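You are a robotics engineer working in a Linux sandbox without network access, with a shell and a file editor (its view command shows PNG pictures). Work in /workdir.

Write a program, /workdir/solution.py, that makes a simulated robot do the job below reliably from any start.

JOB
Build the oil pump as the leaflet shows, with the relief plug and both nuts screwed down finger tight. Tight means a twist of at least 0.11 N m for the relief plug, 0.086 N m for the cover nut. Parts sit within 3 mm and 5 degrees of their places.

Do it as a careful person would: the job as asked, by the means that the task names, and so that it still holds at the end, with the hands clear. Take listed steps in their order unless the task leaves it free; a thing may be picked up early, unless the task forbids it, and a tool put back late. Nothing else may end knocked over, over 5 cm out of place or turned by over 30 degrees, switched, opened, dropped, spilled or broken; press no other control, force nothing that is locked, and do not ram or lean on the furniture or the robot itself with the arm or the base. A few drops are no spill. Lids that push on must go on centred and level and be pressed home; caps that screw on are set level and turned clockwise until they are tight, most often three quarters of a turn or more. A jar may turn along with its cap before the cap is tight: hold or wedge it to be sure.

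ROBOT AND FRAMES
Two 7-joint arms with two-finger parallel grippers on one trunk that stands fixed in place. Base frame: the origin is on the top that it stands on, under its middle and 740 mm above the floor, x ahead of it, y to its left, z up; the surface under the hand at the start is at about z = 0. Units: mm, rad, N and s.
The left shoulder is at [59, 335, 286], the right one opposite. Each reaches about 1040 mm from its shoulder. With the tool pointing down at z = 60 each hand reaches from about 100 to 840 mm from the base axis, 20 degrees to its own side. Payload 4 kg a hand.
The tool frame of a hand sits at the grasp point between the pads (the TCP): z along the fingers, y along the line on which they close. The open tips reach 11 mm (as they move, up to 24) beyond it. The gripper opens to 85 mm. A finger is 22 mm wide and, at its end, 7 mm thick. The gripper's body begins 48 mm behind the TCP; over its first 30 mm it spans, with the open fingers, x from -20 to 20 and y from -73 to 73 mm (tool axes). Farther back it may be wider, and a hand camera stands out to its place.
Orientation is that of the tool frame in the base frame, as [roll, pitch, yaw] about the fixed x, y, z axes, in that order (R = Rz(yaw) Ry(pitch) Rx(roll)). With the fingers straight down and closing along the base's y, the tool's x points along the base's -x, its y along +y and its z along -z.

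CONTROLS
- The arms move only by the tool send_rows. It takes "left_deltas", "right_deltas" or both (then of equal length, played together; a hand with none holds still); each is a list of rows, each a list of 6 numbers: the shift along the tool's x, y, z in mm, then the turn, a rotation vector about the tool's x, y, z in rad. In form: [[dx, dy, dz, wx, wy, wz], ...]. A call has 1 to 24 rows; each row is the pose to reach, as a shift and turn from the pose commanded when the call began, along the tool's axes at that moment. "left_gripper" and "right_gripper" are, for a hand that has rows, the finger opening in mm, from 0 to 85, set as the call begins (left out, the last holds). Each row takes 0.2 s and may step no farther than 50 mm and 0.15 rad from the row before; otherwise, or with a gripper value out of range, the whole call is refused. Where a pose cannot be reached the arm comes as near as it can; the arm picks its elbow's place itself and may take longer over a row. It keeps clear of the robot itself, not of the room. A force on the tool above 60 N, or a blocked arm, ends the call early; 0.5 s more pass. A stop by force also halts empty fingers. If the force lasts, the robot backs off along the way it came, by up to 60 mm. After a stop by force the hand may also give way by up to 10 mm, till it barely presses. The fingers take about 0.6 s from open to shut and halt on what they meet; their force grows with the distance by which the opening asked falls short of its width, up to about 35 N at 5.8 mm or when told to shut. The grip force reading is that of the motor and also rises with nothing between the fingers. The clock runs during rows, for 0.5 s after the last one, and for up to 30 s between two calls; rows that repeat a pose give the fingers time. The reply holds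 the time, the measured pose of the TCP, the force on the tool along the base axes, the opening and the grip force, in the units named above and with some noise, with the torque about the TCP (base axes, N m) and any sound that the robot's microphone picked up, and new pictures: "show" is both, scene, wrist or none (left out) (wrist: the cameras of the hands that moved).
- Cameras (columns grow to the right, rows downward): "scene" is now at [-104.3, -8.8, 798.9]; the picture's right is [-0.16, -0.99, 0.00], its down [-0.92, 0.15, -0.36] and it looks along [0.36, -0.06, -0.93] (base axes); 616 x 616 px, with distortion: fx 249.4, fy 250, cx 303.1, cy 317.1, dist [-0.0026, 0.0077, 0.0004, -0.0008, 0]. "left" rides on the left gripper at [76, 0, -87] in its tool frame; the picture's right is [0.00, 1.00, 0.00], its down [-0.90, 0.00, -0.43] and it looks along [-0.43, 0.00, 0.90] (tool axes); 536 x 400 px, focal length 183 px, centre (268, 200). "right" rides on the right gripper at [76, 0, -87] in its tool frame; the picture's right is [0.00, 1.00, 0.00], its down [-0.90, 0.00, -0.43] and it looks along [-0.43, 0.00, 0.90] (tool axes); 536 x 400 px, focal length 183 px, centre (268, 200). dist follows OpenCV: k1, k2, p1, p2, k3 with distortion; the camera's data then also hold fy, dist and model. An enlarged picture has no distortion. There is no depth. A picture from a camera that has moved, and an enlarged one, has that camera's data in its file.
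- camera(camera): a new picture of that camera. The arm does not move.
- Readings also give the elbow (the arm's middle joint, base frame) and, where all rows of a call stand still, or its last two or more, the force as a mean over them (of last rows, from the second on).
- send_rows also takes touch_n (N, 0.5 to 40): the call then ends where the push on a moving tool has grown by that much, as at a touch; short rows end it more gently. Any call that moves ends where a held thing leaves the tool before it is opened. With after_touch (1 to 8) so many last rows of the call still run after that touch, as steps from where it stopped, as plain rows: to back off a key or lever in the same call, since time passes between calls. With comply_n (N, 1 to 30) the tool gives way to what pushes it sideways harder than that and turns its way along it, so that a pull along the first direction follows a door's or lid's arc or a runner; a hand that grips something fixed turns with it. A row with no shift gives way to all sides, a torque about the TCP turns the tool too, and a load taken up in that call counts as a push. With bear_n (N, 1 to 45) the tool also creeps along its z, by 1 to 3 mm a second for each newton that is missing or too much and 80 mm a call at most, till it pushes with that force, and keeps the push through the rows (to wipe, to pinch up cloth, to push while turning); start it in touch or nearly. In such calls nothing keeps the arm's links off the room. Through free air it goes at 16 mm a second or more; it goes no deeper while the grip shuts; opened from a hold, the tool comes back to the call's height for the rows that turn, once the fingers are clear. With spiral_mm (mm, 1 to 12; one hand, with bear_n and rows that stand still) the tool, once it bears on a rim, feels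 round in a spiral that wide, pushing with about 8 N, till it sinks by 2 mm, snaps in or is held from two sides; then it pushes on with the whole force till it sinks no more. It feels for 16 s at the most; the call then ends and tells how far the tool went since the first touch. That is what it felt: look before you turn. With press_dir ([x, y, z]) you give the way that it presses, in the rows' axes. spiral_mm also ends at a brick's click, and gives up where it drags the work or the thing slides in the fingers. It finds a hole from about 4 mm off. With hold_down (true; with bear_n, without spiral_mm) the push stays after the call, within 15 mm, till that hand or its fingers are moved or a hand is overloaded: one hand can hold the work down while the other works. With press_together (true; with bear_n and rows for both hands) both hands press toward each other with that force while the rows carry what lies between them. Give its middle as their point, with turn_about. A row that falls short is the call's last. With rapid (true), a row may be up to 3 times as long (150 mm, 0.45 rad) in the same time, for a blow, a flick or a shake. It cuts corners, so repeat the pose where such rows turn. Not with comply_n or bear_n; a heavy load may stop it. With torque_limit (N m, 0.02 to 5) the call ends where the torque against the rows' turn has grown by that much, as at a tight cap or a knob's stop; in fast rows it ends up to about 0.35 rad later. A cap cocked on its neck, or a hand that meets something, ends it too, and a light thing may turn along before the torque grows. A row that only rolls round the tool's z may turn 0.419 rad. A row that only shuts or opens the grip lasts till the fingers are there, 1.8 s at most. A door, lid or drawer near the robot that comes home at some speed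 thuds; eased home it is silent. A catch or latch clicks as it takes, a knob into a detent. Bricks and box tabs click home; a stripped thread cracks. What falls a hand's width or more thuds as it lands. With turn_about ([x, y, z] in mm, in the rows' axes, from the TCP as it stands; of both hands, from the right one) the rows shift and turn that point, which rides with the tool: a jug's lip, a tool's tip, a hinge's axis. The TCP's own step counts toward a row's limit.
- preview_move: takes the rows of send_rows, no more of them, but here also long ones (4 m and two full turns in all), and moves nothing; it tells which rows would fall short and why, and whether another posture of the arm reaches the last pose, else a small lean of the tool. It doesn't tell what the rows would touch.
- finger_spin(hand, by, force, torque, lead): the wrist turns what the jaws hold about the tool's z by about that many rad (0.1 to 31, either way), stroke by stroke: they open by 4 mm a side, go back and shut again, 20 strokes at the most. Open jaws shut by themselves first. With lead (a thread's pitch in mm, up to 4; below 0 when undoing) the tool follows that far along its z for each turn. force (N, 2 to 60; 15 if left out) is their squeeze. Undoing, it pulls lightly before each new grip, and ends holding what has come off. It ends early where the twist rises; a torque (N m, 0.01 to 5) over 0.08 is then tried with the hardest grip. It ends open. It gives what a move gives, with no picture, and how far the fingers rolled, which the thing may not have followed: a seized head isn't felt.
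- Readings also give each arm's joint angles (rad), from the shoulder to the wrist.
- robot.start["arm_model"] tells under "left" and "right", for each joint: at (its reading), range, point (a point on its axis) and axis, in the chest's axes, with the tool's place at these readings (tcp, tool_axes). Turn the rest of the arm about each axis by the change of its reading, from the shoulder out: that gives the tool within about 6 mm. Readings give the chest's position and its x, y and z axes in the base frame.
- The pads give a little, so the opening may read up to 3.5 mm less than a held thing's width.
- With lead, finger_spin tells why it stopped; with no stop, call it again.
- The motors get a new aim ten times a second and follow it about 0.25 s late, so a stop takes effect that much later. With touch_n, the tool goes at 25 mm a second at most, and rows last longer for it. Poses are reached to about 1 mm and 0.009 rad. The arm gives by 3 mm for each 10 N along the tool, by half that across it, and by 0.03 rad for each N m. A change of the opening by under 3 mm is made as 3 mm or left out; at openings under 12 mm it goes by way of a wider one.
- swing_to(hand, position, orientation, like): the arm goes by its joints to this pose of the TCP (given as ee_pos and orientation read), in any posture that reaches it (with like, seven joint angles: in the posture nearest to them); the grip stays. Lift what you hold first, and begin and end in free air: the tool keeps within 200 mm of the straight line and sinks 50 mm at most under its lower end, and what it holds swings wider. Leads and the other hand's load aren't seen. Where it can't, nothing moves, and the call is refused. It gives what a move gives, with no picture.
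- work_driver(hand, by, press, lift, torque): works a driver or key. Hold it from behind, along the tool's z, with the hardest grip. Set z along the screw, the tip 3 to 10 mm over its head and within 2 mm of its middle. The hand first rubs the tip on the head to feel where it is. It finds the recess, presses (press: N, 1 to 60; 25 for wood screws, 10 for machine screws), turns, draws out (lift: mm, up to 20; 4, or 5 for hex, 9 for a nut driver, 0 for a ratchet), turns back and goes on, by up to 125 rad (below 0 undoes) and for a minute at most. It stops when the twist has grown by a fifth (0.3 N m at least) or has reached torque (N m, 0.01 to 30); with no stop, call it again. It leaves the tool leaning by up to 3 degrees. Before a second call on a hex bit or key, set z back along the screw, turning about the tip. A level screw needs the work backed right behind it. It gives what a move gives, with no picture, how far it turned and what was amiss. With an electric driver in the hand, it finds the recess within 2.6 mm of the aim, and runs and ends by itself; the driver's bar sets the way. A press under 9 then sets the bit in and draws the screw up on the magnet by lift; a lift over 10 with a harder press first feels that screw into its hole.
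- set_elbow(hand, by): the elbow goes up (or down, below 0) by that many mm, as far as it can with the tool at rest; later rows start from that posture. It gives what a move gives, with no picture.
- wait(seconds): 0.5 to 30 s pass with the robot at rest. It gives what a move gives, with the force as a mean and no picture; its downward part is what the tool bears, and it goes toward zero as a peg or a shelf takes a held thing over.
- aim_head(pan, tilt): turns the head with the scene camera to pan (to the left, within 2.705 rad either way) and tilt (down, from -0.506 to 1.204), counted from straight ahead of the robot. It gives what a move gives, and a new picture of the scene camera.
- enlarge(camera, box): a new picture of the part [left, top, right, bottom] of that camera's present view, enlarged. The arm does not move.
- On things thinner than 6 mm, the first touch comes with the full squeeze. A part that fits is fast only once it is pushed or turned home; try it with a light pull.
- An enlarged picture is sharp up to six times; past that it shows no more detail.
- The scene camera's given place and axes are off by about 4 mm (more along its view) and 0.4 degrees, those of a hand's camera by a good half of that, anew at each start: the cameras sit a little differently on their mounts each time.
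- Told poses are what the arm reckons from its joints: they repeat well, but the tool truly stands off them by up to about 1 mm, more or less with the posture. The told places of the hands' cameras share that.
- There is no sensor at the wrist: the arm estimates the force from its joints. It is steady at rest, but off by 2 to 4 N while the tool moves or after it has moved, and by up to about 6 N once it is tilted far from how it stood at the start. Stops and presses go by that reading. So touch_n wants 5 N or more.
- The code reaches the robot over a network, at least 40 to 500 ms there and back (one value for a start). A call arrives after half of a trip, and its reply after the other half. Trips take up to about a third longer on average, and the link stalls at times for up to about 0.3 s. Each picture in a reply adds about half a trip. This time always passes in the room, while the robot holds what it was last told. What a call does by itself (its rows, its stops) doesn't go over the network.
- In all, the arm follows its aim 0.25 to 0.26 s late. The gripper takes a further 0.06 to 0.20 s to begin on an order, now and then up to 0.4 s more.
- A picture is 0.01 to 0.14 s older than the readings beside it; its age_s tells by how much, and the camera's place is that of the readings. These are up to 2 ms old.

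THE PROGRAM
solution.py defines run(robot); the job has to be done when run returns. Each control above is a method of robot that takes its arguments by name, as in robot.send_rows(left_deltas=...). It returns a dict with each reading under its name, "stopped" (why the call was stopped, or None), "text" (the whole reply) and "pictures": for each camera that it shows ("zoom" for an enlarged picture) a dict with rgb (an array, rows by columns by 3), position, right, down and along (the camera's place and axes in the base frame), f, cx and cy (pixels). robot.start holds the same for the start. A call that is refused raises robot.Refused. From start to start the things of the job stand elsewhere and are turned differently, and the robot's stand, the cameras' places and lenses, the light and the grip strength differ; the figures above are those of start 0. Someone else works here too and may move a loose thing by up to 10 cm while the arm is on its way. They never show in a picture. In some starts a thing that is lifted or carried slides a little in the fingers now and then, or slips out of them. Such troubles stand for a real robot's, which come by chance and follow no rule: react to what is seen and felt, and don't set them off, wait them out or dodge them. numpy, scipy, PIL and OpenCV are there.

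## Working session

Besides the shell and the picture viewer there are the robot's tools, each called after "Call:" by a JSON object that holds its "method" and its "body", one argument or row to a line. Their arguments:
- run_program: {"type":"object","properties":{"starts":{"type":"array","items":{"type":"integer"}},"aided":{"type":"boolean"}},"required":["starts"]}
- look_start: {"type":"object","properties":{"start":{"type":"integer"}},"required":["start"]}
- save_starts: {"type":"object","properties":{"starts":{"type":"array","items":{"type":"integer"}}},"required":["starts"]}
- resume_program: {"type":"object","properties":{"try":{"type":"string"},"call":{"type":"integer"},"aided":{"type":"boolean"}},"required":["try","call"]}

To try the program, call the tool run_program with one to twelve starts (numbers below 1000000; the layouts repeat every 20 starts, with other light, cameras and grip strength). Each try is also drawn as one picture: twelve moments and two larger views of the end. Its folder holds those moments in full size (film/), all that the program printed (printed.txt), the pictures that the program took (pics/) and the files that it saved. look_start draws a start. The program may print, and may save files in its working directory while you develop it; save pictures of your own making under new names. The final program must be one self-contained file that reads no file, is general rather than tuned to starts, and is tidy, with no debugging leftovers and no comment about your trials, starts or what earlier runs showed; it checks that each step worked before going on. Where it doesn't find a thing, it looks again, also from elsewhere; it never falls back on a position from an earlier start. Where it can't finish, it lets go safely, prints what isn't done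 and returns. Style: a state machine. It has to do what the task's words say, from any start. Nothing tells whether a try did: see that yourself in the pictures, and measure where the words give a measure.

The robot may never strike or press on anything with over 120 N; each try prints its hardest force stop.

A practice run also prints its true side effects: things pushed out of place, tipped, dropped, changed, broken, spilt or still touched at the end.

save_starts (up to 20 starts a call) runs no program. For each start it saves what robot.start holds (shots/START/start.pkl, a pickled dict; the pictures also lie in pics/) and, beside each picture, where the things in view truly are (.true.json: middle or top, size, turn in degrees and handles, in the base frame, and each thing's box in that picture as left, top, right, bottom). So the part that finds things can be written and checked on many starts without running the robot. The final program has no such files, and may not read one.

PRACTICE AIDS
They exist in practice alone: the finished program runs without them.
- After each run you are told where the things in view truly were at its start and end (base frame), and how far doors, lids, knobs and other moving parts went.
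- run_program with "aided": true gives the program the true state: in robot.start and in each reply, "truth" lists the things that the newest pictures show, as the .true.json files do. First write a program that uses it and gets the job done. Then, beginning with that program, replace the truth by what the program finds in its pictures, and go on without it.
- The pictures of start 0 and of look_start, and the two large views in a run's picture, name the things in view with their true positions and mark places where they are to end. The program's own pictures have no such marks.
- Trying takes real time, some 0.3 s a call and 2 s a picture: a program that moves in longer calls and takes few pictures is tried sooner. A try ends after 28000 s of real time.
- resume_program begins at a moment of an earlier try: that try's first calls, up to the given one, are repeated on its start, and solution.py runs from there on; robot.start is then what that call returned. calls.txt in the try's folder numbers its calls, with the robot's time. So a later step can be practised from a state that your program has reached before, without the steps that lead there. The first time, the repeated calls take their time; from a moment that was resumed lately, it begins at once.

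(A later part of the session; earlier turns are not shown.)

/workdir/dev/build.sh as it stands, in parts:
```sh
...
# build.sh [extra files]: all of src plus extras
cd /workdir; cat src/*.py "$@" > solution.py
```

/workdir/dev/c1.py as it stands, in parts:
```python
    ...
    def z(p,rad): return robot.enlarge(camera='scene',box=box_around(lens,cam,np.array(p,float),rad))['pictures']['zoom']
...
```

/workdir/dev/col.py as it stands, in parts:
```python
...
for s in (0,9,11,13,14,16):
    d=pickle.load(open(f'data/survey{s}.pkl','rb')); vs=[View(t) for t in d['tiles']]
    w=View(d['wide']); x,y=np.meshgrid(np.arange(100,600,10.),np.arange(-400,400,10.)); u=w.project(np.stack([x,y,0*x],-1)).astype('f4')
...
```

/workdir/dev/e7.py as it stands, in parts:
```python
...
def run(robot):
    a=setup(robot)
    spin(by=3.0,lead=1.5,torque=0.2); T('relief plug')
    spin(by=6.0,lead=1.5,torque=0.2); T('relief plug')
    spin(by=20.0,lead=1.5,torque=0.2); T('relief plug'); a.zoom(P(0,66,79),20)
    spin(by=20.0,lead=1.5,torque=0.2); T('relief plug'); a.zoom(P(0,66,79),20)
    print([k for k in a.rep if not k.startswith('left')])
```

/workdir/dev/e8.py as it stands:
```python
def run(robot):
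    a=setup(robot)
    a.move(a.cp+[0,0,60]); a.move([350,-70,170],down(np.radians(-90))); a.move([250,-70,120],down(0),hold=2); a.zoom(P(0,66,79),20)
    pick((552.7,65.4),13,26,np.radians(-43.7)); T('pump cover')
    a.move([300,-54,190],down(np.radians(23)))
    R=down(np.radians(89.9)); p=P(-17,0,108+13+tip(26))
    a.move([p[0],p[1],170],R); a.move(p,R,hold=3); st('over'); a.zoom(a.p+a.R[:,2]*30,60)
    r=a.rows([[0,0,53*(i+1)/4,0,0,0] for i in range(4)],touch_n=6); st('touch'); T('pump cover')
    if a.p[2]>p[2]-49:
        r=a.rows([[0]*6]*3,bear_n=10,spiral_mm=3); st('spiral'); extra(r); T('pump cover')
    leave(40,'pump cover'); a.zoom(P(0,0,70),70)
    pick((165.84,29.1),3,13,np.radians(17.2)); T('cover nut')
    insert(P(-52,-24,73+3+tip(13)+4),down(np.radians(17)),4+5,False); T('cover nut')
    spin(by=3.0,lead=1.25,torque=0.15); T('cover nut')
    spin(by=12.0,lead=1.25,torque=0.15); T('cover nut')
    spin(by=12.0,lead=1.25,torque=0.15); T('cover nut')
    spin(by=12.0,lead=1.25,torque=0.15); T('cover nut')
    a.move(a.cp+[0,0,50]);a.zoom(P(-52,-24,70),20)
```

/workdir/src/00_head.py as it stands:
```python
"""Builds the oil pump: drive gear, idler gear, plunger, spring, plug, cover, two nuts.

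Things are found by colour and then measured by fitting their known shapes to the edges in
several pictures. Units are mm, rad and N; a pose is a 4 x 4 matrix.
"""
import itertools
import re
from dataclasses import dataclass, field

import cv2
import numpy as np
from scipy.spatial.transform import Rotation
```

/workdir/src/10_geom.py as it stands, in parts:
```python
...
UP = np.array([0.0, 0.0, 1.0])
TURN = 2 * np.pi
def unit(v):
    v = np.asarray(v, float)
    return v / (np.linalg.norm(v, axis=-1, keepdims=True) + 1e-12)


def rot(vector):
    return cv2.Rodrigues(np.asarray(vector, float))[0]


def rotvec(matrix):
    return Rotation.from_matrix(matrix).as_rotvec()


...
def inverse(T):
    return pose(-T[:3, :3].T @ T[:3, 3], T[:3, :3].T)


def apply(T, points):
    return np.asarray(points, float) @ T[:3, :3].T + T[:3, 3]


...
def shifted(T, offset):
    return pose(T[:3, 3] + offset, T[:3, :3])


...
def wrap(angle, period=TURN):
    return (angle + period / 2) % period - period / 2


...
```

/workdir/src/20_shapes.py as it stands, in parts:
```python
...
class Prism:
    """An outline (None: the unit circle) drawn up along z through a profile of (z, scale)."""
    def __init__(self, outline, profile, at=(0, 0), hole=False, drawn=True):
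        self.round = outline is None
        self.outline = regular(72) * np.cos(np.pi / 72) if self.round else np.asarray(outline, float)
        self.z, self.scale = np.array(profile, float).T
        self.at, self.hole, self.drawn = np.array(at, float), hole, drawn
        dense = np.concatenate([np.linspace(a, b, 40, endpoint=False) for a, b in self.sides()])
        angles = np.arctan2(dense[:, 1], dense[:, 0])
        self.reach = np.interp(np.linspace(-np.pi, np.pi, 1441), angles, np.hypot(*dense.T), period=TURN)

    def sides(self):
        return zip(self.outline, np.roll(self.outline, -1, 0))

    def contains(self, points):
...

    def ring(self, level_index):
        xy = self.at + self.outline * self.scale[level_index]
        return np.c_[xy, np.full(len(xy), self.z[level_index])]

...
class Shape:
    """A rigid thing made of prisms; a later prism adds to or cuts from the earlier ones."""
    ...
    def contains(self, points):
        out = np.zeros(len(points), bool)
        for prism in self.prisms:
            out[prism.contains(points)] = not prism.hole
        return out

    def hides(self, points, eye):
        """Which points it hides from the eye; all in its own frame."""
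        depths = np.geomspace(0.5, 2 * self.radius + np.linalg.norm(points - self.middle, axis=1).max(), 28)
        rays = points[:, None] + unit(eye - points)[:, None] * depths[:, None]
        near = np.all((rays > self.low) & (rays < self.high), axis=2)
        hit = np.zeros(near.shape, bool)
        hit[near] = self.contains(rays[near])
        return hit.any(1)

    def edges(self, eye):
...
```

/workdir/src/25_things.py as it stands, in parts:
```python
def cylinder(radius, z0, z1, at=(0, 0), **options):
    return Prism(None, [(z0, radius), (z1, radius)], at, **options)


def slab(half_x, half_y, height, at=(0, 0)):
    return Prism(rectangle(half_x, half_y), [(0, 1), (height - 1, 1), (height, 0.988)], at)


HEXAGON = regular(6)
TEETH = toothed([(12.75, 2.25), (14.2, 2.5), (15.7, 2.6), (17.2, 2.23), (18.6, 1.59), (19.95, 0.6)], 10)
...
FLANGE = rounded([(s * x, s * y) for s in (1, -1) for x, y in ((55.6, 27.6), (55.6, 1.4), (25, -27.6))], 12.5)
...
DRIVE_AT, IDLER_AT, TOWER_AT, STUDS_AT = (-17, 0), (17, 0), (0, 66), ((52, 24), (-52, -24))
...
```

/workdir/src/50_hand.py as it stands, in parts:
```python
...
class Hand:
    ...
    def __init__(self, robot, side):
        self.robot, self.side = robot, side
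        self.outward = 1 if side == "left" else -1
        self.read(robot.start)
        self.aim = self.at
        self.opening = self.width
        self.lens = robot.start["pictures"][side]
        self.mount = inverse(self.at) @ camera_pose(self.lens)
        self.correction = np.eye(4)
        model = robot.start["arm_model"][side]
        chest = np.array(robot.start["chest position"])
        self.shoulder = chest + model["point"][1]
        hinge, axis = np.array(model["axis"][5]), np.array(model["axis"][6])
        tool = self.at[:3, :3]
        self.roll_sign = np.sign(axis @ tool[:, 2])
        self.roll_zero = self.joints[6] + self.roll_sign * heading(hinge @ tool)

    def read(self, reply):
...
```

View /workdir/dev/v.png

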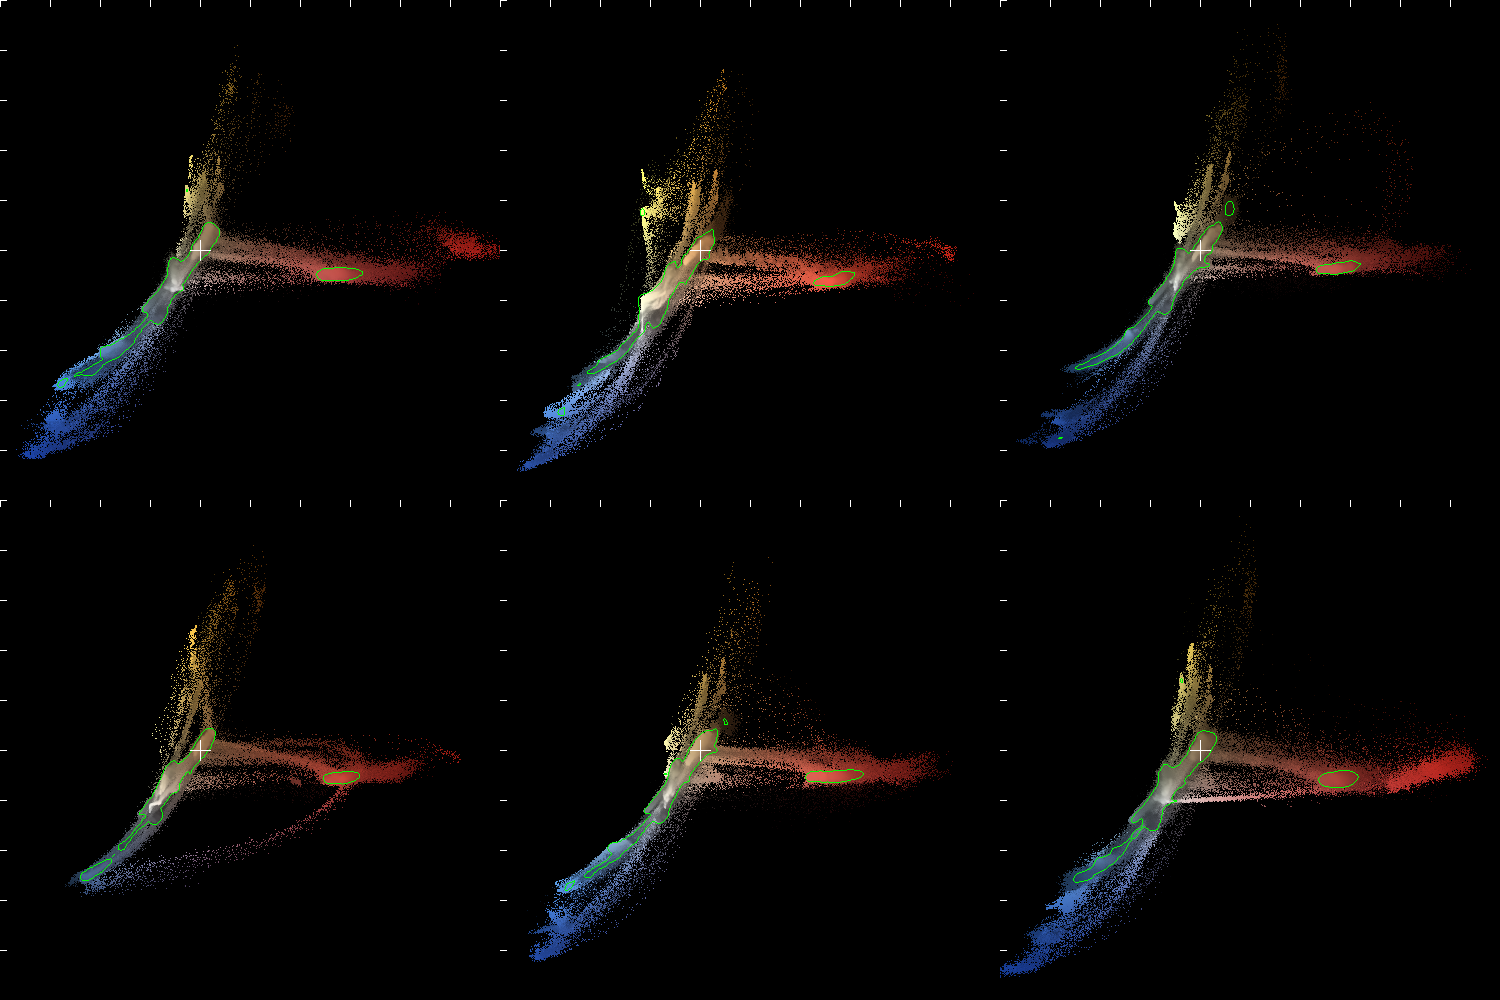

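```bash
cd /workdir
python3 - <<'E'
import re
s=open('src/20_shapes.py').read()
s=s.replace('''        self.reach = np.interp(np.linspace(-np.pi, np.pi, 1441), angles, np.hypot(*dense.T), period=TURN)
''','''        self.reach = np.interp(np.linspace(-np.pi, np.pi, 1441), angles, np.hypot(*dense.T), period=TURN)
        hull = cv2.convexHull((self.outline * self.scale.max()).astype(np.float32))[:, 0]
        self.normals = unit(np.roll(hull, -1, 0) - hull) @ [[0, -1], [1, 0]]
        self.offsets = np.sum(self.normals * hull, axis=1)
''')
s=s.replace('''    def ring(self, level_index):''','''    def distance(self, points):
        """A lower bound of each point's distance from its hull, below 0 inside."""
        xy = points[:, :2] - self.at
        side = np.hypot(*xy.T) - self.scale.max() if self.round else (xy @ self.normals.T - self.offsets).max(1)
        return np.maximum(side, np.maximum(self.z[0] - points[:, 2], points[:, 2] - self.z[-1]))

    def ring(self, level_index):''')
s=s.replace('''    def hides(self, points, eye):
        """Which points it hides from the eye; all in its own frame."""
        depths = np.geomspace(0.5, 2 * self.radius + np.linalg.norm(points - self.middle, axis=1).max(), 28)
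        rays = points[:, None] + unit(eye - points)[:, None] * depths[:, None]
        near = np.all((rays > self.low) & (rays < self.high), axis=2)
        hit = np.zeros(near.shape, bool)
        hit[near] = self.contains(rays[near])
        return hit.any(1)
''','''    def distance(self, points, far):
        """A lower bound of each point's distance from it; beyond far, only its box counts."""
        out = np.maximum(self.low - points, points - self.high).max(1)
        near = out < far
        if near.any():
            out[near] = np.min([p.distance(points[near]) for p in self.prisms if not p.hole], axis=0)
        return out

    def hides(self, points, eye):
        """Which points it hides from the eye; all in its own frame."""
        way = unit(eye - points) + 1e-9
        bounds = np.sort([(self.low - points) / way, (self.high - points) / way], axis=0)
        enter, leave = np.maximum(bounds[0].max(1), 0.5), bounds[1].min(1)
        crossing = np.flatnonzero(enter < leave)
        depths = enter[crossing, None] + (leave - enter)[crossing, None] * np.linspace(0.01, 0.99, 24) ** 1.7
        rays = points[crossing, None] + way[crossing, None] * depths[..., None]
        out = np.zeros(len(points), bool)
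        out[crossing] = self.contains(rays.reshape(-1, 3)).reshape(depths.shape).any(1)
        return out
''')
s=s.rstrip()+'''


@dataclass(eq=False)
class Body:
    """A shape at a place."""
    shape: Shape
    pose: np.ndarray

    @property
    def middle(self):
        return apply(self.pose, self.shape.middle)

    @property
    def axis(self):
        return self.pose[:3, 2]

    def at(self, T):
        return Body(self.shape, T)

    def distance(self, points, far=40.0):
        return self.shape.distance(apply(inverse(self.pose), points), far)

    def hides(self, points, eye):
        back = inverse(self.pose)
        return self.shape.hides(apply(back, points), apply(back, eye))

    def edges(self, eye, others=()):
        points, along = self.shape.edges(apply(inverse(self.pose), eye))
        points, along = apply(self.pose, points), along @ self.pose[:3, :3].T
        for other in others:
            shown = ~other.hides(points, eye)
            points, along = points[shown], along[shown]
        return points, along

    def pieces(self):
        """The corners of each of its solid prisms."""
        return [apply(self.pose, np.concatenate([p.ring(k) for k in range(len(p.z))]))
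                for p in self.shape.prisms if not p.hole]


'''
open('src/20_shapes.py','w').write(s)
s=open('src/25_things.py').read().rstrip()+'''
RELIEF_HOLDER = Shape([slab(85, 60, 10),
                       *[piece for x, outer, top in ((-55, 12, 15), (0, 11.5, 22), (55, 13, 22))
                         for piece in (cylinder(outer, 9, top, (x, 30)),
                                       cylinder(outer - 4.5, 10, top, (x, 30), hole=True))],
                       *[cylinder(r, 9, top, (x, -30)) for x in (-30, 30) for r, top in ((7, 13), (3.5, 19))]], gap=2.0)
GEAR_HOLDER = Shape([slab(85, 55, 10), cylinder(12.5, 9, 15, (-41, 0)), cylinder(5.3, 9, 24, (-41, 0)),
                     cylinder(11, 9, 26, (45, 0)), cylinder(6.5, 10, 26, (45, 0), hole=True)], gap=2.0)
# The leaflet is a tent; its frame has z along the ridge and y up.
LEAFLET = Shape([Prism([(96.5, -88), (0, 177), (-96.5, -88)], [(-210, 1), (210, 1)], (0, 88))], gap=6.0)
LEAFLET_UP = np.array([[0.0, 0.0, 1.0], [1.0, 0.0, 0.0], [0.0, 1.0, 0.0]])

DRIVE_SHAPE = Shape([Prism(None, [(0, 5.3), (0.7, 6), (71.3, 6), (72, 5.3)]), Prism(TEETH, [(14, 1), (39, 1)]),
                     Prism(HEXAGON, [(71, 4.5), (85, 4.5), (86, 3.95)])])
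IDLER_SHAPE = Shape([Prism(TEETH, [(0, 1), (25, 1)]), cylinder(6.13, 0, 25, hole=True)])
PLUNGER_SHAPE = Shape([Prism(None, [(0, 6), (1, 7), (19, 7), (20, 6)])])
SPRING_SHAPE = Shape([cylinder(6.5, 0, 32), cylinder(4.9, 0, 32, hole=True)])
PLUG_SHAPE = Shape([cylinder(8, 0, 9), Prism(HEXAGON, [(8.7, 11), (19.5, 11), (20.8, 10)])])
COVER_SHAPE = Shape([Prism(FLANGE, [(0, 1), (8, 1)]), cylinder(13, 7, 28, DRIVE_AT),
                     cylinder(6.3, 0, 28, DRIVE_AT, hole=True),
                     *[cylinder(4.4, 0, 8, at, hole=True) for at in STUDS_AT]], gap=1.5)
NUT_SHAPE = Shape([cylinder(8.4, 0, 1.7), Prism(HEXAGON, [(1, 6.55), (12, 6.55)]), cylinder(4.2, 0, 12, hole=True)],
                  gap=0.7)


'''
open('src/25_things.py','w').write(s)
s=open('src/00_head.py').read()
s=s.replace('from dataclasses import dataclass, field\n','from dataclasses import dataclass, field\nfrom functools import cached_property, lru_cache\n')
open('src/00_head.py','w').write(s)
E
cat > src/30_view.py <<'E'
# ----------------------------------------------------------------------------- pictures

def camera_pose(picture):
    u, _, v = np.linalg.svd(np.c_[picture["right"], picture["down"], picture["along"]])
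    return pose(picture["position"], u @ v)


def disc(radius):
    size = 2 * max(int(round(radius)), 0) + 1
    return cv2.getStructuringElement(cv2.MORPH_ELLIPSE, (size, size))


def grown(mask, radius):
    """A mask grown by so many pixels, or shrunk if that is below 0."""
    change = cv2.dilate if radius > 0 else cv2.erode
    return change(mask.astype(np.uint8), disc(abs(radius))) > 0


class Camera:
    """What is known of a camera: the error of its told place, and the bench's colour as it sees it."""

    def __init__(self, robot, name):
        self.robot, self.name = robot, name
        self.lens = robot.start["pictures"][name]
        self.correction = np.eye(4)
        self.bench_tint = np.zeros(2)

    def enlarge(self, place, point, radius, in_front=()):
        """A view of a ball from the camera's present place, enlarged six times at the most."""
        local = apply(inverse(place), point)
        size = np.array(self.lens["rgb"].shape[1::-1])
        centre = local[:2] / local[2] * self.lens["f"] + [self.lens["cx"], self.lens["cy"]]
        share = 2 * radius * self.lens["f"] * np.linalg.norm(local) / local[2] ** 2 / size[1]
        half = size * np.clip(share, 1 / 6, 0.98) / 2
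        centre = np.clip(centre, half, size - half)
        box = [int(v) for v in np.rint(np.r_[centre - half, centre + half])]
        return View(self.robot.enlarge(camera=self.name, box=box)["pictures"]["zoom"], self, in_front)


class View:
    """A picture without distortion. in_front are point sets whose hulls are the robot itself."""

    def __init__(self, picture, camera, in_front=()):
        self.camera, self.told = camera, camera_pose(picture)
        self.rgb = np.ascontiguousarray(picture["rgb"])
        self.smooth = cv2.GaussianBlur(self.rgb.astype(np.float32), (0, 0), 0.9)
        self.f, self.centre = picture["f"], np.array([picture["cx"], picture["cy"]]) - 0.5
        self.size = np.array(self.rgb.shape[1::-1])
        self.clear = ~self.cover(in_front)
        self.clear[[0, 1, -2, -1]] = self.clear[:, [0, 1, -2, -1]] = False

    @property
    def pose(self):
        return self.told @ self.camera.correction

    @property
    def eye(self):
        return self.pose[:3, 3]

    def project(self, points):
        place = self.pose
        local = (np.asarray(points, float) - place[:3, 3]) @ place[:3, :3]
        return local[..., :2] / np.maximum(local[..., 2:], 1.0) * self.f + self.centre

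    def pixel_size(self, point):
        return max(float((point - self.eye) @ self.pose[:3, 2]), 1.0) / self.f

    def ray(self, pixels):
        local = (np.asarray(pixels, float) - self.centre) / self.f
        return unit(local @ self.pose[:3, :2].T + self.pose[:3, 2])

    def on_level(self, pixels, z):
        ray = self.ray(pixels)
        return self.eye + ray * (z - self.eye[2]) / np.minimum(ray[..., 2:], -1e-3)

    def index(self, pixels):
        """The rows and columns of pixels; those outside come to lie on the border."""
        cells = np.clip(np.rint(pixels), 0, self.size - 1).astype(int)
        return cells[..., 1], cells[..., 0]

    def shows(self, points):
        return self.clear[self.index(self.project(points))]

    def cover(self, pieces):
        """The mask of the hulls of some point sets."""
        mask = np.zeros(self.rgb.shape[:2], np.uint8)
        for points in pieces:
            points = points[(points - self.eye) @ self.pose[:3, 2] > 10]
            if len(points) > 2:
                hull = cv2.convexHull(np.rint(self.project(points) * 4).astype(np.int32))
                cv2.fillConvexPoly(mask, hull, 1, shift=2)
        return mask > 0

    @cached_property
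    def tint(self):
        """The logarithms of red and of blue over green."""
        light = np.log(self.smooth + 8)
        return light[..., [0, 2]] - light[..., 1:2]

    @cached_property
    def colours(self):
        """Masks of the colours that matter, judged against the bench's own."""
        red, blue = np.moveaxis(self.tint - self.camera.bench_tint, 2, 0)
        yellow = -blue - 1.45 * red
        light = self.smooth.max(2) / np.percentile(self.smooth.max(2)[::4, ::4], 60)
        masks = {"red": (red > 0.33) & (blue > -0.25),
                 "blue": blue > 0.3 - 0.8 * self.camera.bench_tint[1],
                 "brass": ((yellow > 0.17) | (blue < -0.42)) & (red < 0.4) & (blue < 0.1) & (light > 0.3),
                 "dark": (light < 0.33) & (red < 0.33)}
        plain = ~np.any(list(masks.values()), axis=0)
        masks["grey"] = plain & (blue > -0.5 * self.camera.bench_tint[1]) & (red < 0.0)
        masks["bench"] = plain & ~masks["grey"] & (abs(yellow) < 0.15)
        return {name: mask & self.clear for name, mask in masks.items()}

    @cached_property
    def edge_distances(self):
        """For each of eight directions, every pixel's distance from an edge that runs that way."""
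        dx, dy = (cv2.Sobel(self.smooth, cv2.CV_32F, i, 1 - i) for i in (1, 0))
        edges = (cv2.Canny(dx.astype(np.int16), dy.astype(np.int16), 18, 40, L2gradient=True) > 0) & self.clear
        across = 0.5 * np.arctan2(2 * np.sum(dx * dy, axis=2), np.sum(dx * dx - dy * dy, axis=2))
        return np.array([cv2.distanceTransform(
            (~(edges & (abs(wrap(across - k * np.pi / 8, np.pi)) < 0.36))).astype(np.uint8), cv2.DIST_L2, 3)
            for k in range(8)])

    def nearest_edges(self, pixels, normals, reach):
        """The way along each normal to the best edge within reach, in pixels, and that edge's weight."""
        steps = np.arange(-reach - 1, reach + 1.01, 0.5)
        grid = (pixels[:, None] + normals[:, None] * steps[:, None]).astype(np.float32)
        profile = cv2.remap(self.smooth, grid[..., 0], grid[..., 1], cv2.INTER_LINEAR, borderMode=cv2.BORDER_REPLICATE)
        slope, steps = np.linalg.norm(profile[:, 2:] - profile[:, :-2], axis=2), steps[1:-1]
        peak = (slope[:, 1:-1] >= slope[:, 2:]) & (slope[:, 1:-1] >= slope[:, :-2])
        merit = np.minimum(slope[:, 1:-1], 40) * peak * np.exp(-1.1 * (steps[1:-1] / reach) ** 2)
        best, each = merit.argmax(1) + 1, np.arange(len(pixels))
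        before, top, after = (slope[each, best + k] for k in (-1, 0, 1))
        offset = steps[best] + 0.25 * (before - after) / np.minimum(before - 2 * top + after, -1e-3)
        found = merit.max(1) > 0
        return np.where(found, offset, 0.0), found * np.clip((top - 3) / 12, 0, 1)


E
cat > src/35_fit.py <<'E'
# ----------------------------------------------------------------------------- fitting shapes to edges

FREE = (6, 6, 6, 0.3, 0.3, 0.3)  # how far a pose may be off: along and about three axes
FLAT = (10, 10, 0.01, 1e-4, 1e-4, 0.2)
FIXED = (0.01, 0.01, 0.01, 1e-4, 1e-4, 1e-4)


def seen_edges(body, view, others):
    points, along = body.edges(view.eye, others)
    shown = view.shows(points)
    return points[shown], along[shown]


def edge_normals(view, points, along):
    pixels = view.project(points)
    return pixels, unit(view.project(points + 0.1 * along) - pixels) @ [[0, 1], [-1, 0]]


def edge_misses(view, points, along, reach):
    """For each edge point: the direction across the line of sight, how far along it the picture has the edge,
    and the weight of that."""
    pixels, normals = edge_normals(view, points, along)
    across = unit(np.cross(points - view.eye, along))
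    gain = np.sum((view.project(points + 0.01 * across) - pixels) * normals, axis=1) / 0.01
    offset, weight = view.nearest_edges(pixels, normals, max(1.5, reach / view.pixel_size(points.mean(0))))
    return across, offset / np.where(abs(gain) > 1e-3, gain, 1.0), weight


def fit(body, views, reaches, doubt=FREE, others=(), frame=None, camera_doubt=None):
    """The body moved so that its edges lie on those in the views, looked for within each reach in turn.

    doubt holds it near its first pose, in the axes of frame. With camera_doubt, the correction of the
    views' camera is adjusted as well.
    """
    frame = pose(body.middle) if frame is None else frame
    edges = [(view, *seen_edges(body, view, others)) for view in views]
    edges = [entry for entry in edges if len(entry[1]) > 8]
    camera = views[0].camera
    stiffness = 1 / np.r_[doubt, camera_doubt or FIXED] ** 2
    state = np.zeros(12)
    if camera_doubt:
        state[6:] = np.r_[camera.correction[:3, 3], rotvec(camera.correction[:3, :3])]
    motion = np.eye(4)
    for reach in reaches if edges else ():
        rows, misses, weights = [], [], []
        for view, points, along in edges:
            points, along = apply(motion, points), along @ motion[:3, :3].T
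            across, miss, weight = edge_misses(view, points, along, reach)
            axes, lens = frame[:3, :3], view.pose[:3, :3] * bool(camera_doubt)
            rows.append(np.c_[across @ axes, np.cross(points - apply(motion, frame[:3, 3]), across) @ axes,
                              -across @ lens, -np.cross(points - view.eye, across) @ lens])
            misses.append(miss)
            weights.append(weight * 0.2 * body.shape.gap / (0.1 + 0.25 * view.pixel_size(body.middle)) ** 2)
        rows, misses, weights = map(np.concatenate, (rows, misses, weights))
        step = np.zeros(12)
        for _ in range(5):
            weighed = rows.T * weights / (1 + ((misses - rows @ step) / (0.3 * reach)) ** 2)
            step = np.linalg.solve(weighed @ rows + np.diag(stiffness), weighed @ misses - stiffness * state)
        state += step
        motion = frame @ pose(state[:3], rot(state[3:6])) @ inverse(frame)
        if camera_doubt:
            camera.correction = pose(state[6:9], rot(state[9:]))
    return body.at(motion @ body.pose)


def support(body, views, others=()):
    """The share of its visible edges that the views confirm."""
    hits = [np.zeros(10)]
    for view in views:
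        points, along = seen_edges(body, view, others)
        if len(points):
            size = view.pixel_size(body.middle)
            _, miss, weight = edge_misses(view, points, along, 2.5 * size + 0.3)
            hits.append(weight * np.exp(-0.5 * (miss / (0.2 + 0.8 * size)) ** 2))
    return float(np.concatenate(hits).mean())


def lattice(half, step):
    """Offsets on a grid about the origin."""
    axes = [np.arange(-(h // step), h // step + 1) * step for h in half]
    return np.stack(np.meshgrid(*axes, indexing="ij"), -1).reshape(-1, 3)


def standing(shape, rotation, middle):
    return Body(shape, pose(middle - rotation @ shape.middle, rotation))


def search(shape, rotations, middle, offsets, views, slack, others=(), keep=4):
    """The likeliest bodies among some rotations and offsets from a middle, judged by nearby edges."""
    nearness = [np.exp(-0.5 * (view.edge_distances * view.pixel_size(middle) / slack) ** 2) for view in views]
    found = []
    for rotation in rotations:
        body, total, count = standing(shape, rotation, middle), np.zeros(len(offsets)), 10
        for view, near in zip(views, nearness):
            points, along = body.edges(view.eye, others)
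            some = slice(None, None, len(points) // 70 + 1)
            points, along = points[some], along[some]
            normals = edge_normals(view, points, along)[1]
            direction = np.rint(np.arctan2(normals[:, 1], normals[:, 0]) * 8 / np.pi).astype(int) % 8
            total += near[(direction, *view.index(view.project(points + offsets[:, None])))].sum(1)
            count += len(points)
        found.append((total.max() / count, body.at(shifted(body.pose, offsets[total.argmax()]))))
    return [body for _, body in sorted(found, key=lambda entry: -entry[0])[:keep]]


def yaws(count, period=TURN):
    return [rot(UP * period * k / count) for k in range(count)]


E
cat > dev/off.py <<'E'
"""offline helpers"""
import pickle,glob,time,types,sys
for f in sorted(glob.glob('src/*.py')): exec(compile(open(f).read(),f,'exec'))
def cam(lens=None):
    c=Camera.__new__(Camera); c.correction=np.eye(4); c.bench_tint=np.zeros(2); c.lens=lens; return c
def draw(view,bodies,k=1,others=(),crop=None):
    im=cv2.resize(view.rgb[...,::-1].copy(),None,fx=k,fy=k,interpolation=cv2.INTER_CUBIC)
    for b in bodies:
        for u in (view.project(b.edges(view.eye,others)[0])+.5)*k-.5:
            if abs(u).max()<1e4: cv2.circle(im,(int(u[0]*8),int(u[1]*8)),6,(255,0,255),-1,cv2.LINE_AA,3)
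    if crop is not None:
        u=(view.project(crop[0])+.5)*k; r=int(crop[1]/view.pixel_size(crop[0])*k); im=cv2.resize(cv2.getRectSubPix(im,(2*r,2*r),tuple(map(float,u))),(crop[2],crop[2]),interpolation=cv2.INTER_AREA)
    return im
PAL={'red':(0,0,255),'blue':(255,80,0),'brass':(0,255,255),'dark':(128,0,128),'grey':(200,200,200),'bench':(40,70,100)}
def classes(view):
    im=np.zeros_like(view.rgb)
    for n,m in view.colours.items():
        if n in PAL: im[m]=PAL[n]
    return im
def sheet(ims,cols,name='dev/v.png',w=None):
    if w: ims=[cv2.resize(i,(w,int(w*i.shape[0]/i.shape[1])),interpolation=cv2.INTER_AREA) for i in ims]
    H=max(i.shape[0] for i in ims);W=max(i.shape[1] for i in ims)
    ims=[np.pad(i,((0,H-i.shape[0]),(0,W-i.shape[1]),(0,0))) for i in ims]; ims+=[ims[0]*0]*(-len(ims)%cols)
    cv2.imwrite(name,np.vstack([np.hstack(ims[i:i+cols]) for i in range(0,len(ims),cols)]))
def label(im,t,y=14): return cv2.putText(np.ascontiguousarray(im),str(t),(3,y),0,.5,(255,255,255),1,cv2.LINE_AA)
def survey(s):
    d=pickle.load(open(f'data/survey{s}.pkl','rb')); c=cam(d['scene']); w=View(d['wide'],c)
    c.bench_tint=np.median(w.tint[w.index(w.project(lattice((220,400,0),10)+[350,0,0]))],0)
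    return d,c,w,[View(t,c) for t in d['tiles']]
E
python3 - <<'E'
exec(open('dev/off.py').read())
ims=[]
for s in (0,9,11,13,14,16,6,5):
    d,c,w,ts=survey(s); ims+=[classes(w)]
sheet(ims,4,w=500)
E
```

```text
(no output)
```

View /workdir/dev/v.png

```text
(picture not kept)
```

```bash
cd /workdir && python3 - <<'E'
exec(open('dev/off.py').read())
np.set_printoptions(precision=2,suppress=True,linewidth=250)
for s in range(20):
    d,c,w,ts=survey(s); tr={t['name']:t for t in d['truth']}
    def at(p,r=1):
        v=min(ts,key=lambda v:np.abs(v.project(np.array(p))-308).max()); i,j=v.index(v.project(np.array(p,float)))
        t=v.tint[max(i-r,0):i+r+1,max(j-r,0):j+r+1].reshape(-1,2); return np.median(t,0)-c.bench_tint
    B=w.tint[w.index(w.project(lattice((220,400,0),10)+[350,0,0]))]-c.bench_tint; B=B[(abs(B)<.18).all(1)]
    blue=w.tint[200:450,150:450].reshape(-1,2)-c.bench_tint; blue=blue[blue[:,1]>.42]
    L=tr['leaflet']; paper=at(np.array(L['centre'])+rot(UP*np.radians(L['yaw']))@[0,-50,0],25)
    cov=tr['pump cover']; cv_=at(np.array(cov['centre'])+rot(UP*np.radians(cov['yaw']))@[25,10,-6],8)
    fl=np.median((w.tint[560:600,100:250]-c.bench_tint).reshape(-1,2),0)
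    pl=at(np.array(tr['relief plug']['centre'])+[0,0,5],5)
    print(s,'ref',c.bench_tint,'b5/95',np.percentile(B,3,0),np.percentile(B,97,0),'paper',paper,'cover',cv_,'floor',fl,'blue',np.median(blue,0),'plug',pl)
E
```

```text
0 ref [ 0.14 -0.2 ] b5/95 [-0.14 -0.08] [0.04 0.16] paper [-0.13  0.15] cover [-0.13  0.16] floor [-0.13  0.18] blue [-0.4   0.48] plug [ 0.09 -0.33]
1 ref [ 0.15 -0.22] b5/95 [-0.15 -0.06] [0.04 0.17] paper [-0.15  0.15] cover [-0.15  0.16] floor [-0.15  0.19] blue [-0.4  0.5] plug [-0.16  0.13]
2 ref [ 0.1  -0.17] b5/95 [-0.14 -0.07] [0.04 0.17] paper [-0.13  0.15] cover [-0.14  0.16] floor [-0.13  0.17] blue [-0.41  0.5 ] plug [-0.06 -0.34]
3 ref [ 0.18 -0.28] b5/95 [-0.15 -0.06] [0.04 0.17] paper [-0.15  0.18] cover [-0.16  0.19] floor [-0.16  0.22] blue [-0.43  0.54] plug [-0.08 -0.37]
4 ref [ 0.16 -0.27] b5/95 [-0.14 -0.07] [0.04 0.16] paper [-0.16  0.21] cover [-0.15  0.18] floor [-0.14  0.17] blue [-0.38  0.47] plug [-0.12 -0.21]
5 ref [ 0.2  -0.32] b5/95 [-0.15 -0.07] [0.05 0.16] paper [-0.17  0.19] cover [-0.18  0.22] floor [-0.16  0.21] blue [-0.37  0.47] plug [-0.2   0.13]
6 ref [ 0.17 -0.2 ] b5/95 [-0.17 -0.17] [0.06 0.13] paper [-0.15  0.09] cover [-0.16  0.1 ] floor [-0.15  0.1 ] blue [-0.41  0.44] plug [-0.11 -0.39]
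7 ref [ 0.15 -0.26] b5/95 [-0.14 -0.09] [0.05 0.17] paper [-0.14  0.16] cover [-0.14  0.2 ] floor [-0.14  0.22] blue [-0.39  0.48] plug [-0.14  0.08]
8 ref [ 0.17 -0.29] b5/95 [-0.15 -0.07] [0.03 0.17] paper [-0.15  0.19] cover [-0.16  0.18] floor [-0.16  0.22] blue [-0.4   0.51] plug [-0.07 -0.4 ]
9 ref [ 0.29 -0.4 ] b5/95 [-0.16 -0.06] [0.04 0.14] paper [-0.24  0.25] cover [-0.29  0.27] floor [-0.26  0.26] blue [-0.41  0.53] plug [-0.29 -0.18]
10 ref [ 0.09 -0.17] b5/95 [-0.13 -0.07] [0.04 0.16] paper [-0.14  0.16] cover [-0.13  0.16] floor [-0.13  0.17] blue [-0.38  0.46] plug [-0.09 -0.2 ]
11 ref [ 0.1  -0.19] b5/95 [-0.13 -0.09] [0.07 0.16] paper [-0.11  0.14] cover [-0.12  0.15] floor [-0.1   0.08] blue [-0.37  0.46] plug [-0.12 -0.11]
12 ref [ 0.18 -0.35] b5/95 [-0.13 -0.06] [0.04 0.14] paper [-0.17  0.26] cover [-0.17  0.22] floor [-0.17  0.23] blue [-0.44  0.54] plug [-0.1  -0.31]
13 ref [ 0.25 -0.32] b5/95 [-0.16 -0.06] [0.03 0.15] paper [-0.18  0.18] cover [-0.19  0.2 ] floor [-0.04  0.04] blue [-0.49  0.61] plug [ 0.04 -0.24]
14 ref [ 0.19 -0.29] b5/95 [-0.14 -0.07] [0.05 0.15] paper [-0.15  0.2 ] cover [-0.16  0.22] floor [-0.15  0.22] blue [-0.39  0.48] plug [-0.17  0.12]
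15 ref [ 0.15 -0.23] b5/95 [-0.14 -0.08] [0.04 0.16] paper [-0.15  0.19] cover [-0.15  0.19] floor [-0.14  0.18] blue [-0.38  0.47] plug [-0.07 -0.4 ]
16 ref [ 0.17 -0.27] b5/95 [-0.13 -0.05] [0.03 0.14] paper [-0.18  0.22] cover [-0.17  0.2 ] floor [-0.17  0.2 ] blue [-0.45  0.55] plug [-0.1  -0.32]
17 ref [ 0.24 -0.3 ] b5/95 [-0.16 -0.07] [0.04 0.16] paper [-0.18  0.21] cover [-0.19  0.22] floor [-0.17  0.21] blue [-0.41  0.52] plug [-0.13 -0.23]
18 ref [ 0.18 -0.3 ] b5/95 [-0.15 -0.05] [0.04 0.16] paper [-0.18  0.23] cover [-0.17  0.2 ] floor [-0.16  0.21] blue [-0.41  0.52] plug [-0.16 -0.19]
19 ref [ 0.18 -0.28] b5/95 [-0.15 -0.07] [0.04 0.16] paper [-0.15  0.18] cover [-0.16  0.19] floor [-0.15  0.22] blue [-0.39  0.51] plug [-0.1  -0.24]
```

```bash
cd /workdir && python3 - <<'E'
s=open('src/30_view.py').read()
a=s.index('        red, blue = np.moveaxis'); b=s.index('        return {name: mask & self.clear')
s=s[:a]+'''        red, blue = np.moveaxis(self.tint - self.camera.bench_tint, 2, 0)
        yellow, cool = -blue - 1.45 * red, (blue - red) / 2
        light = self.smooth.max(2) / np.percentile(self.smooth.max(2)[::4, ::4], 60)
        masks = {"red": (red > 0.33) & (blue > -0.25),
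                 "blue": (cool > 0.35) & (light > 0.25),
                 "brass": ((yellow > 0.19) & (blue < -0.03) | (blue < -0.4)) & (red < 0.4) & (light > 0.3),
                 "dark": (light < 0.33) & (red < 0.33)}
        plain = ~np.any(list(masks.values()), axis=0)
        masks["grey"] = plain & (cool > 0.115)
        masks["bench"] = plain & ~masks["grey"]
'''+s[b:]
s=s.replace('''    def enlarge(self, place''','''    def learn_bench(self, view, points):
        """Takes the commonest tint at some points as the bench's."""
        tints = view.tint[view.index(view.project(points[view.shows(points)]))]
        tints = tints[::len(tints) // 1000 + 1]
        likeness = np.exp(-0.5 * np.sum((tints[:, None] - tints) ** 2, axis=2) / 0.06 ** 2)
        self.bench_tint = np.average(tints, axis=0, weights=likeness[likeness.sum(1).argmax()])

    def enlarge(self, place''')
open('src/30_view.py','w').write(s)
s=open('dev/off.py').read()
s=s.replace("c.bench_tint=np.median(w.tint[w.index(w.project(lattice((220,400,0),10)+[350,0,0]))],0)","c.learn_bench(w,lattice((150,500,0),10)+[270,0,0])")
open('dev/off.py','w').write(s)
E
python3 - <<'E'
exec(open('dev/off.py').read())
ims=[]
for s in (0,9,11,13,14,16,6,5):
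    d,c,w,ts=survey(s); ims+=[classes(w)]; print(c.bench_tint)
sheet(ims,4,w=400)
E
```

```text
[ 0.13245818 -0.20844124]
[ 0.29559523 -0.41481027]
[ 0.1339896  -0.23363145]
[ 0.25179854 -0.32345375]
[ 0.19725756 -0.3162654 ]
[ 0.17609131 -0.28257397]
[ 0.19067174 -0.3323115 ]
[ 0.19551118 -0.3310525 ]
```

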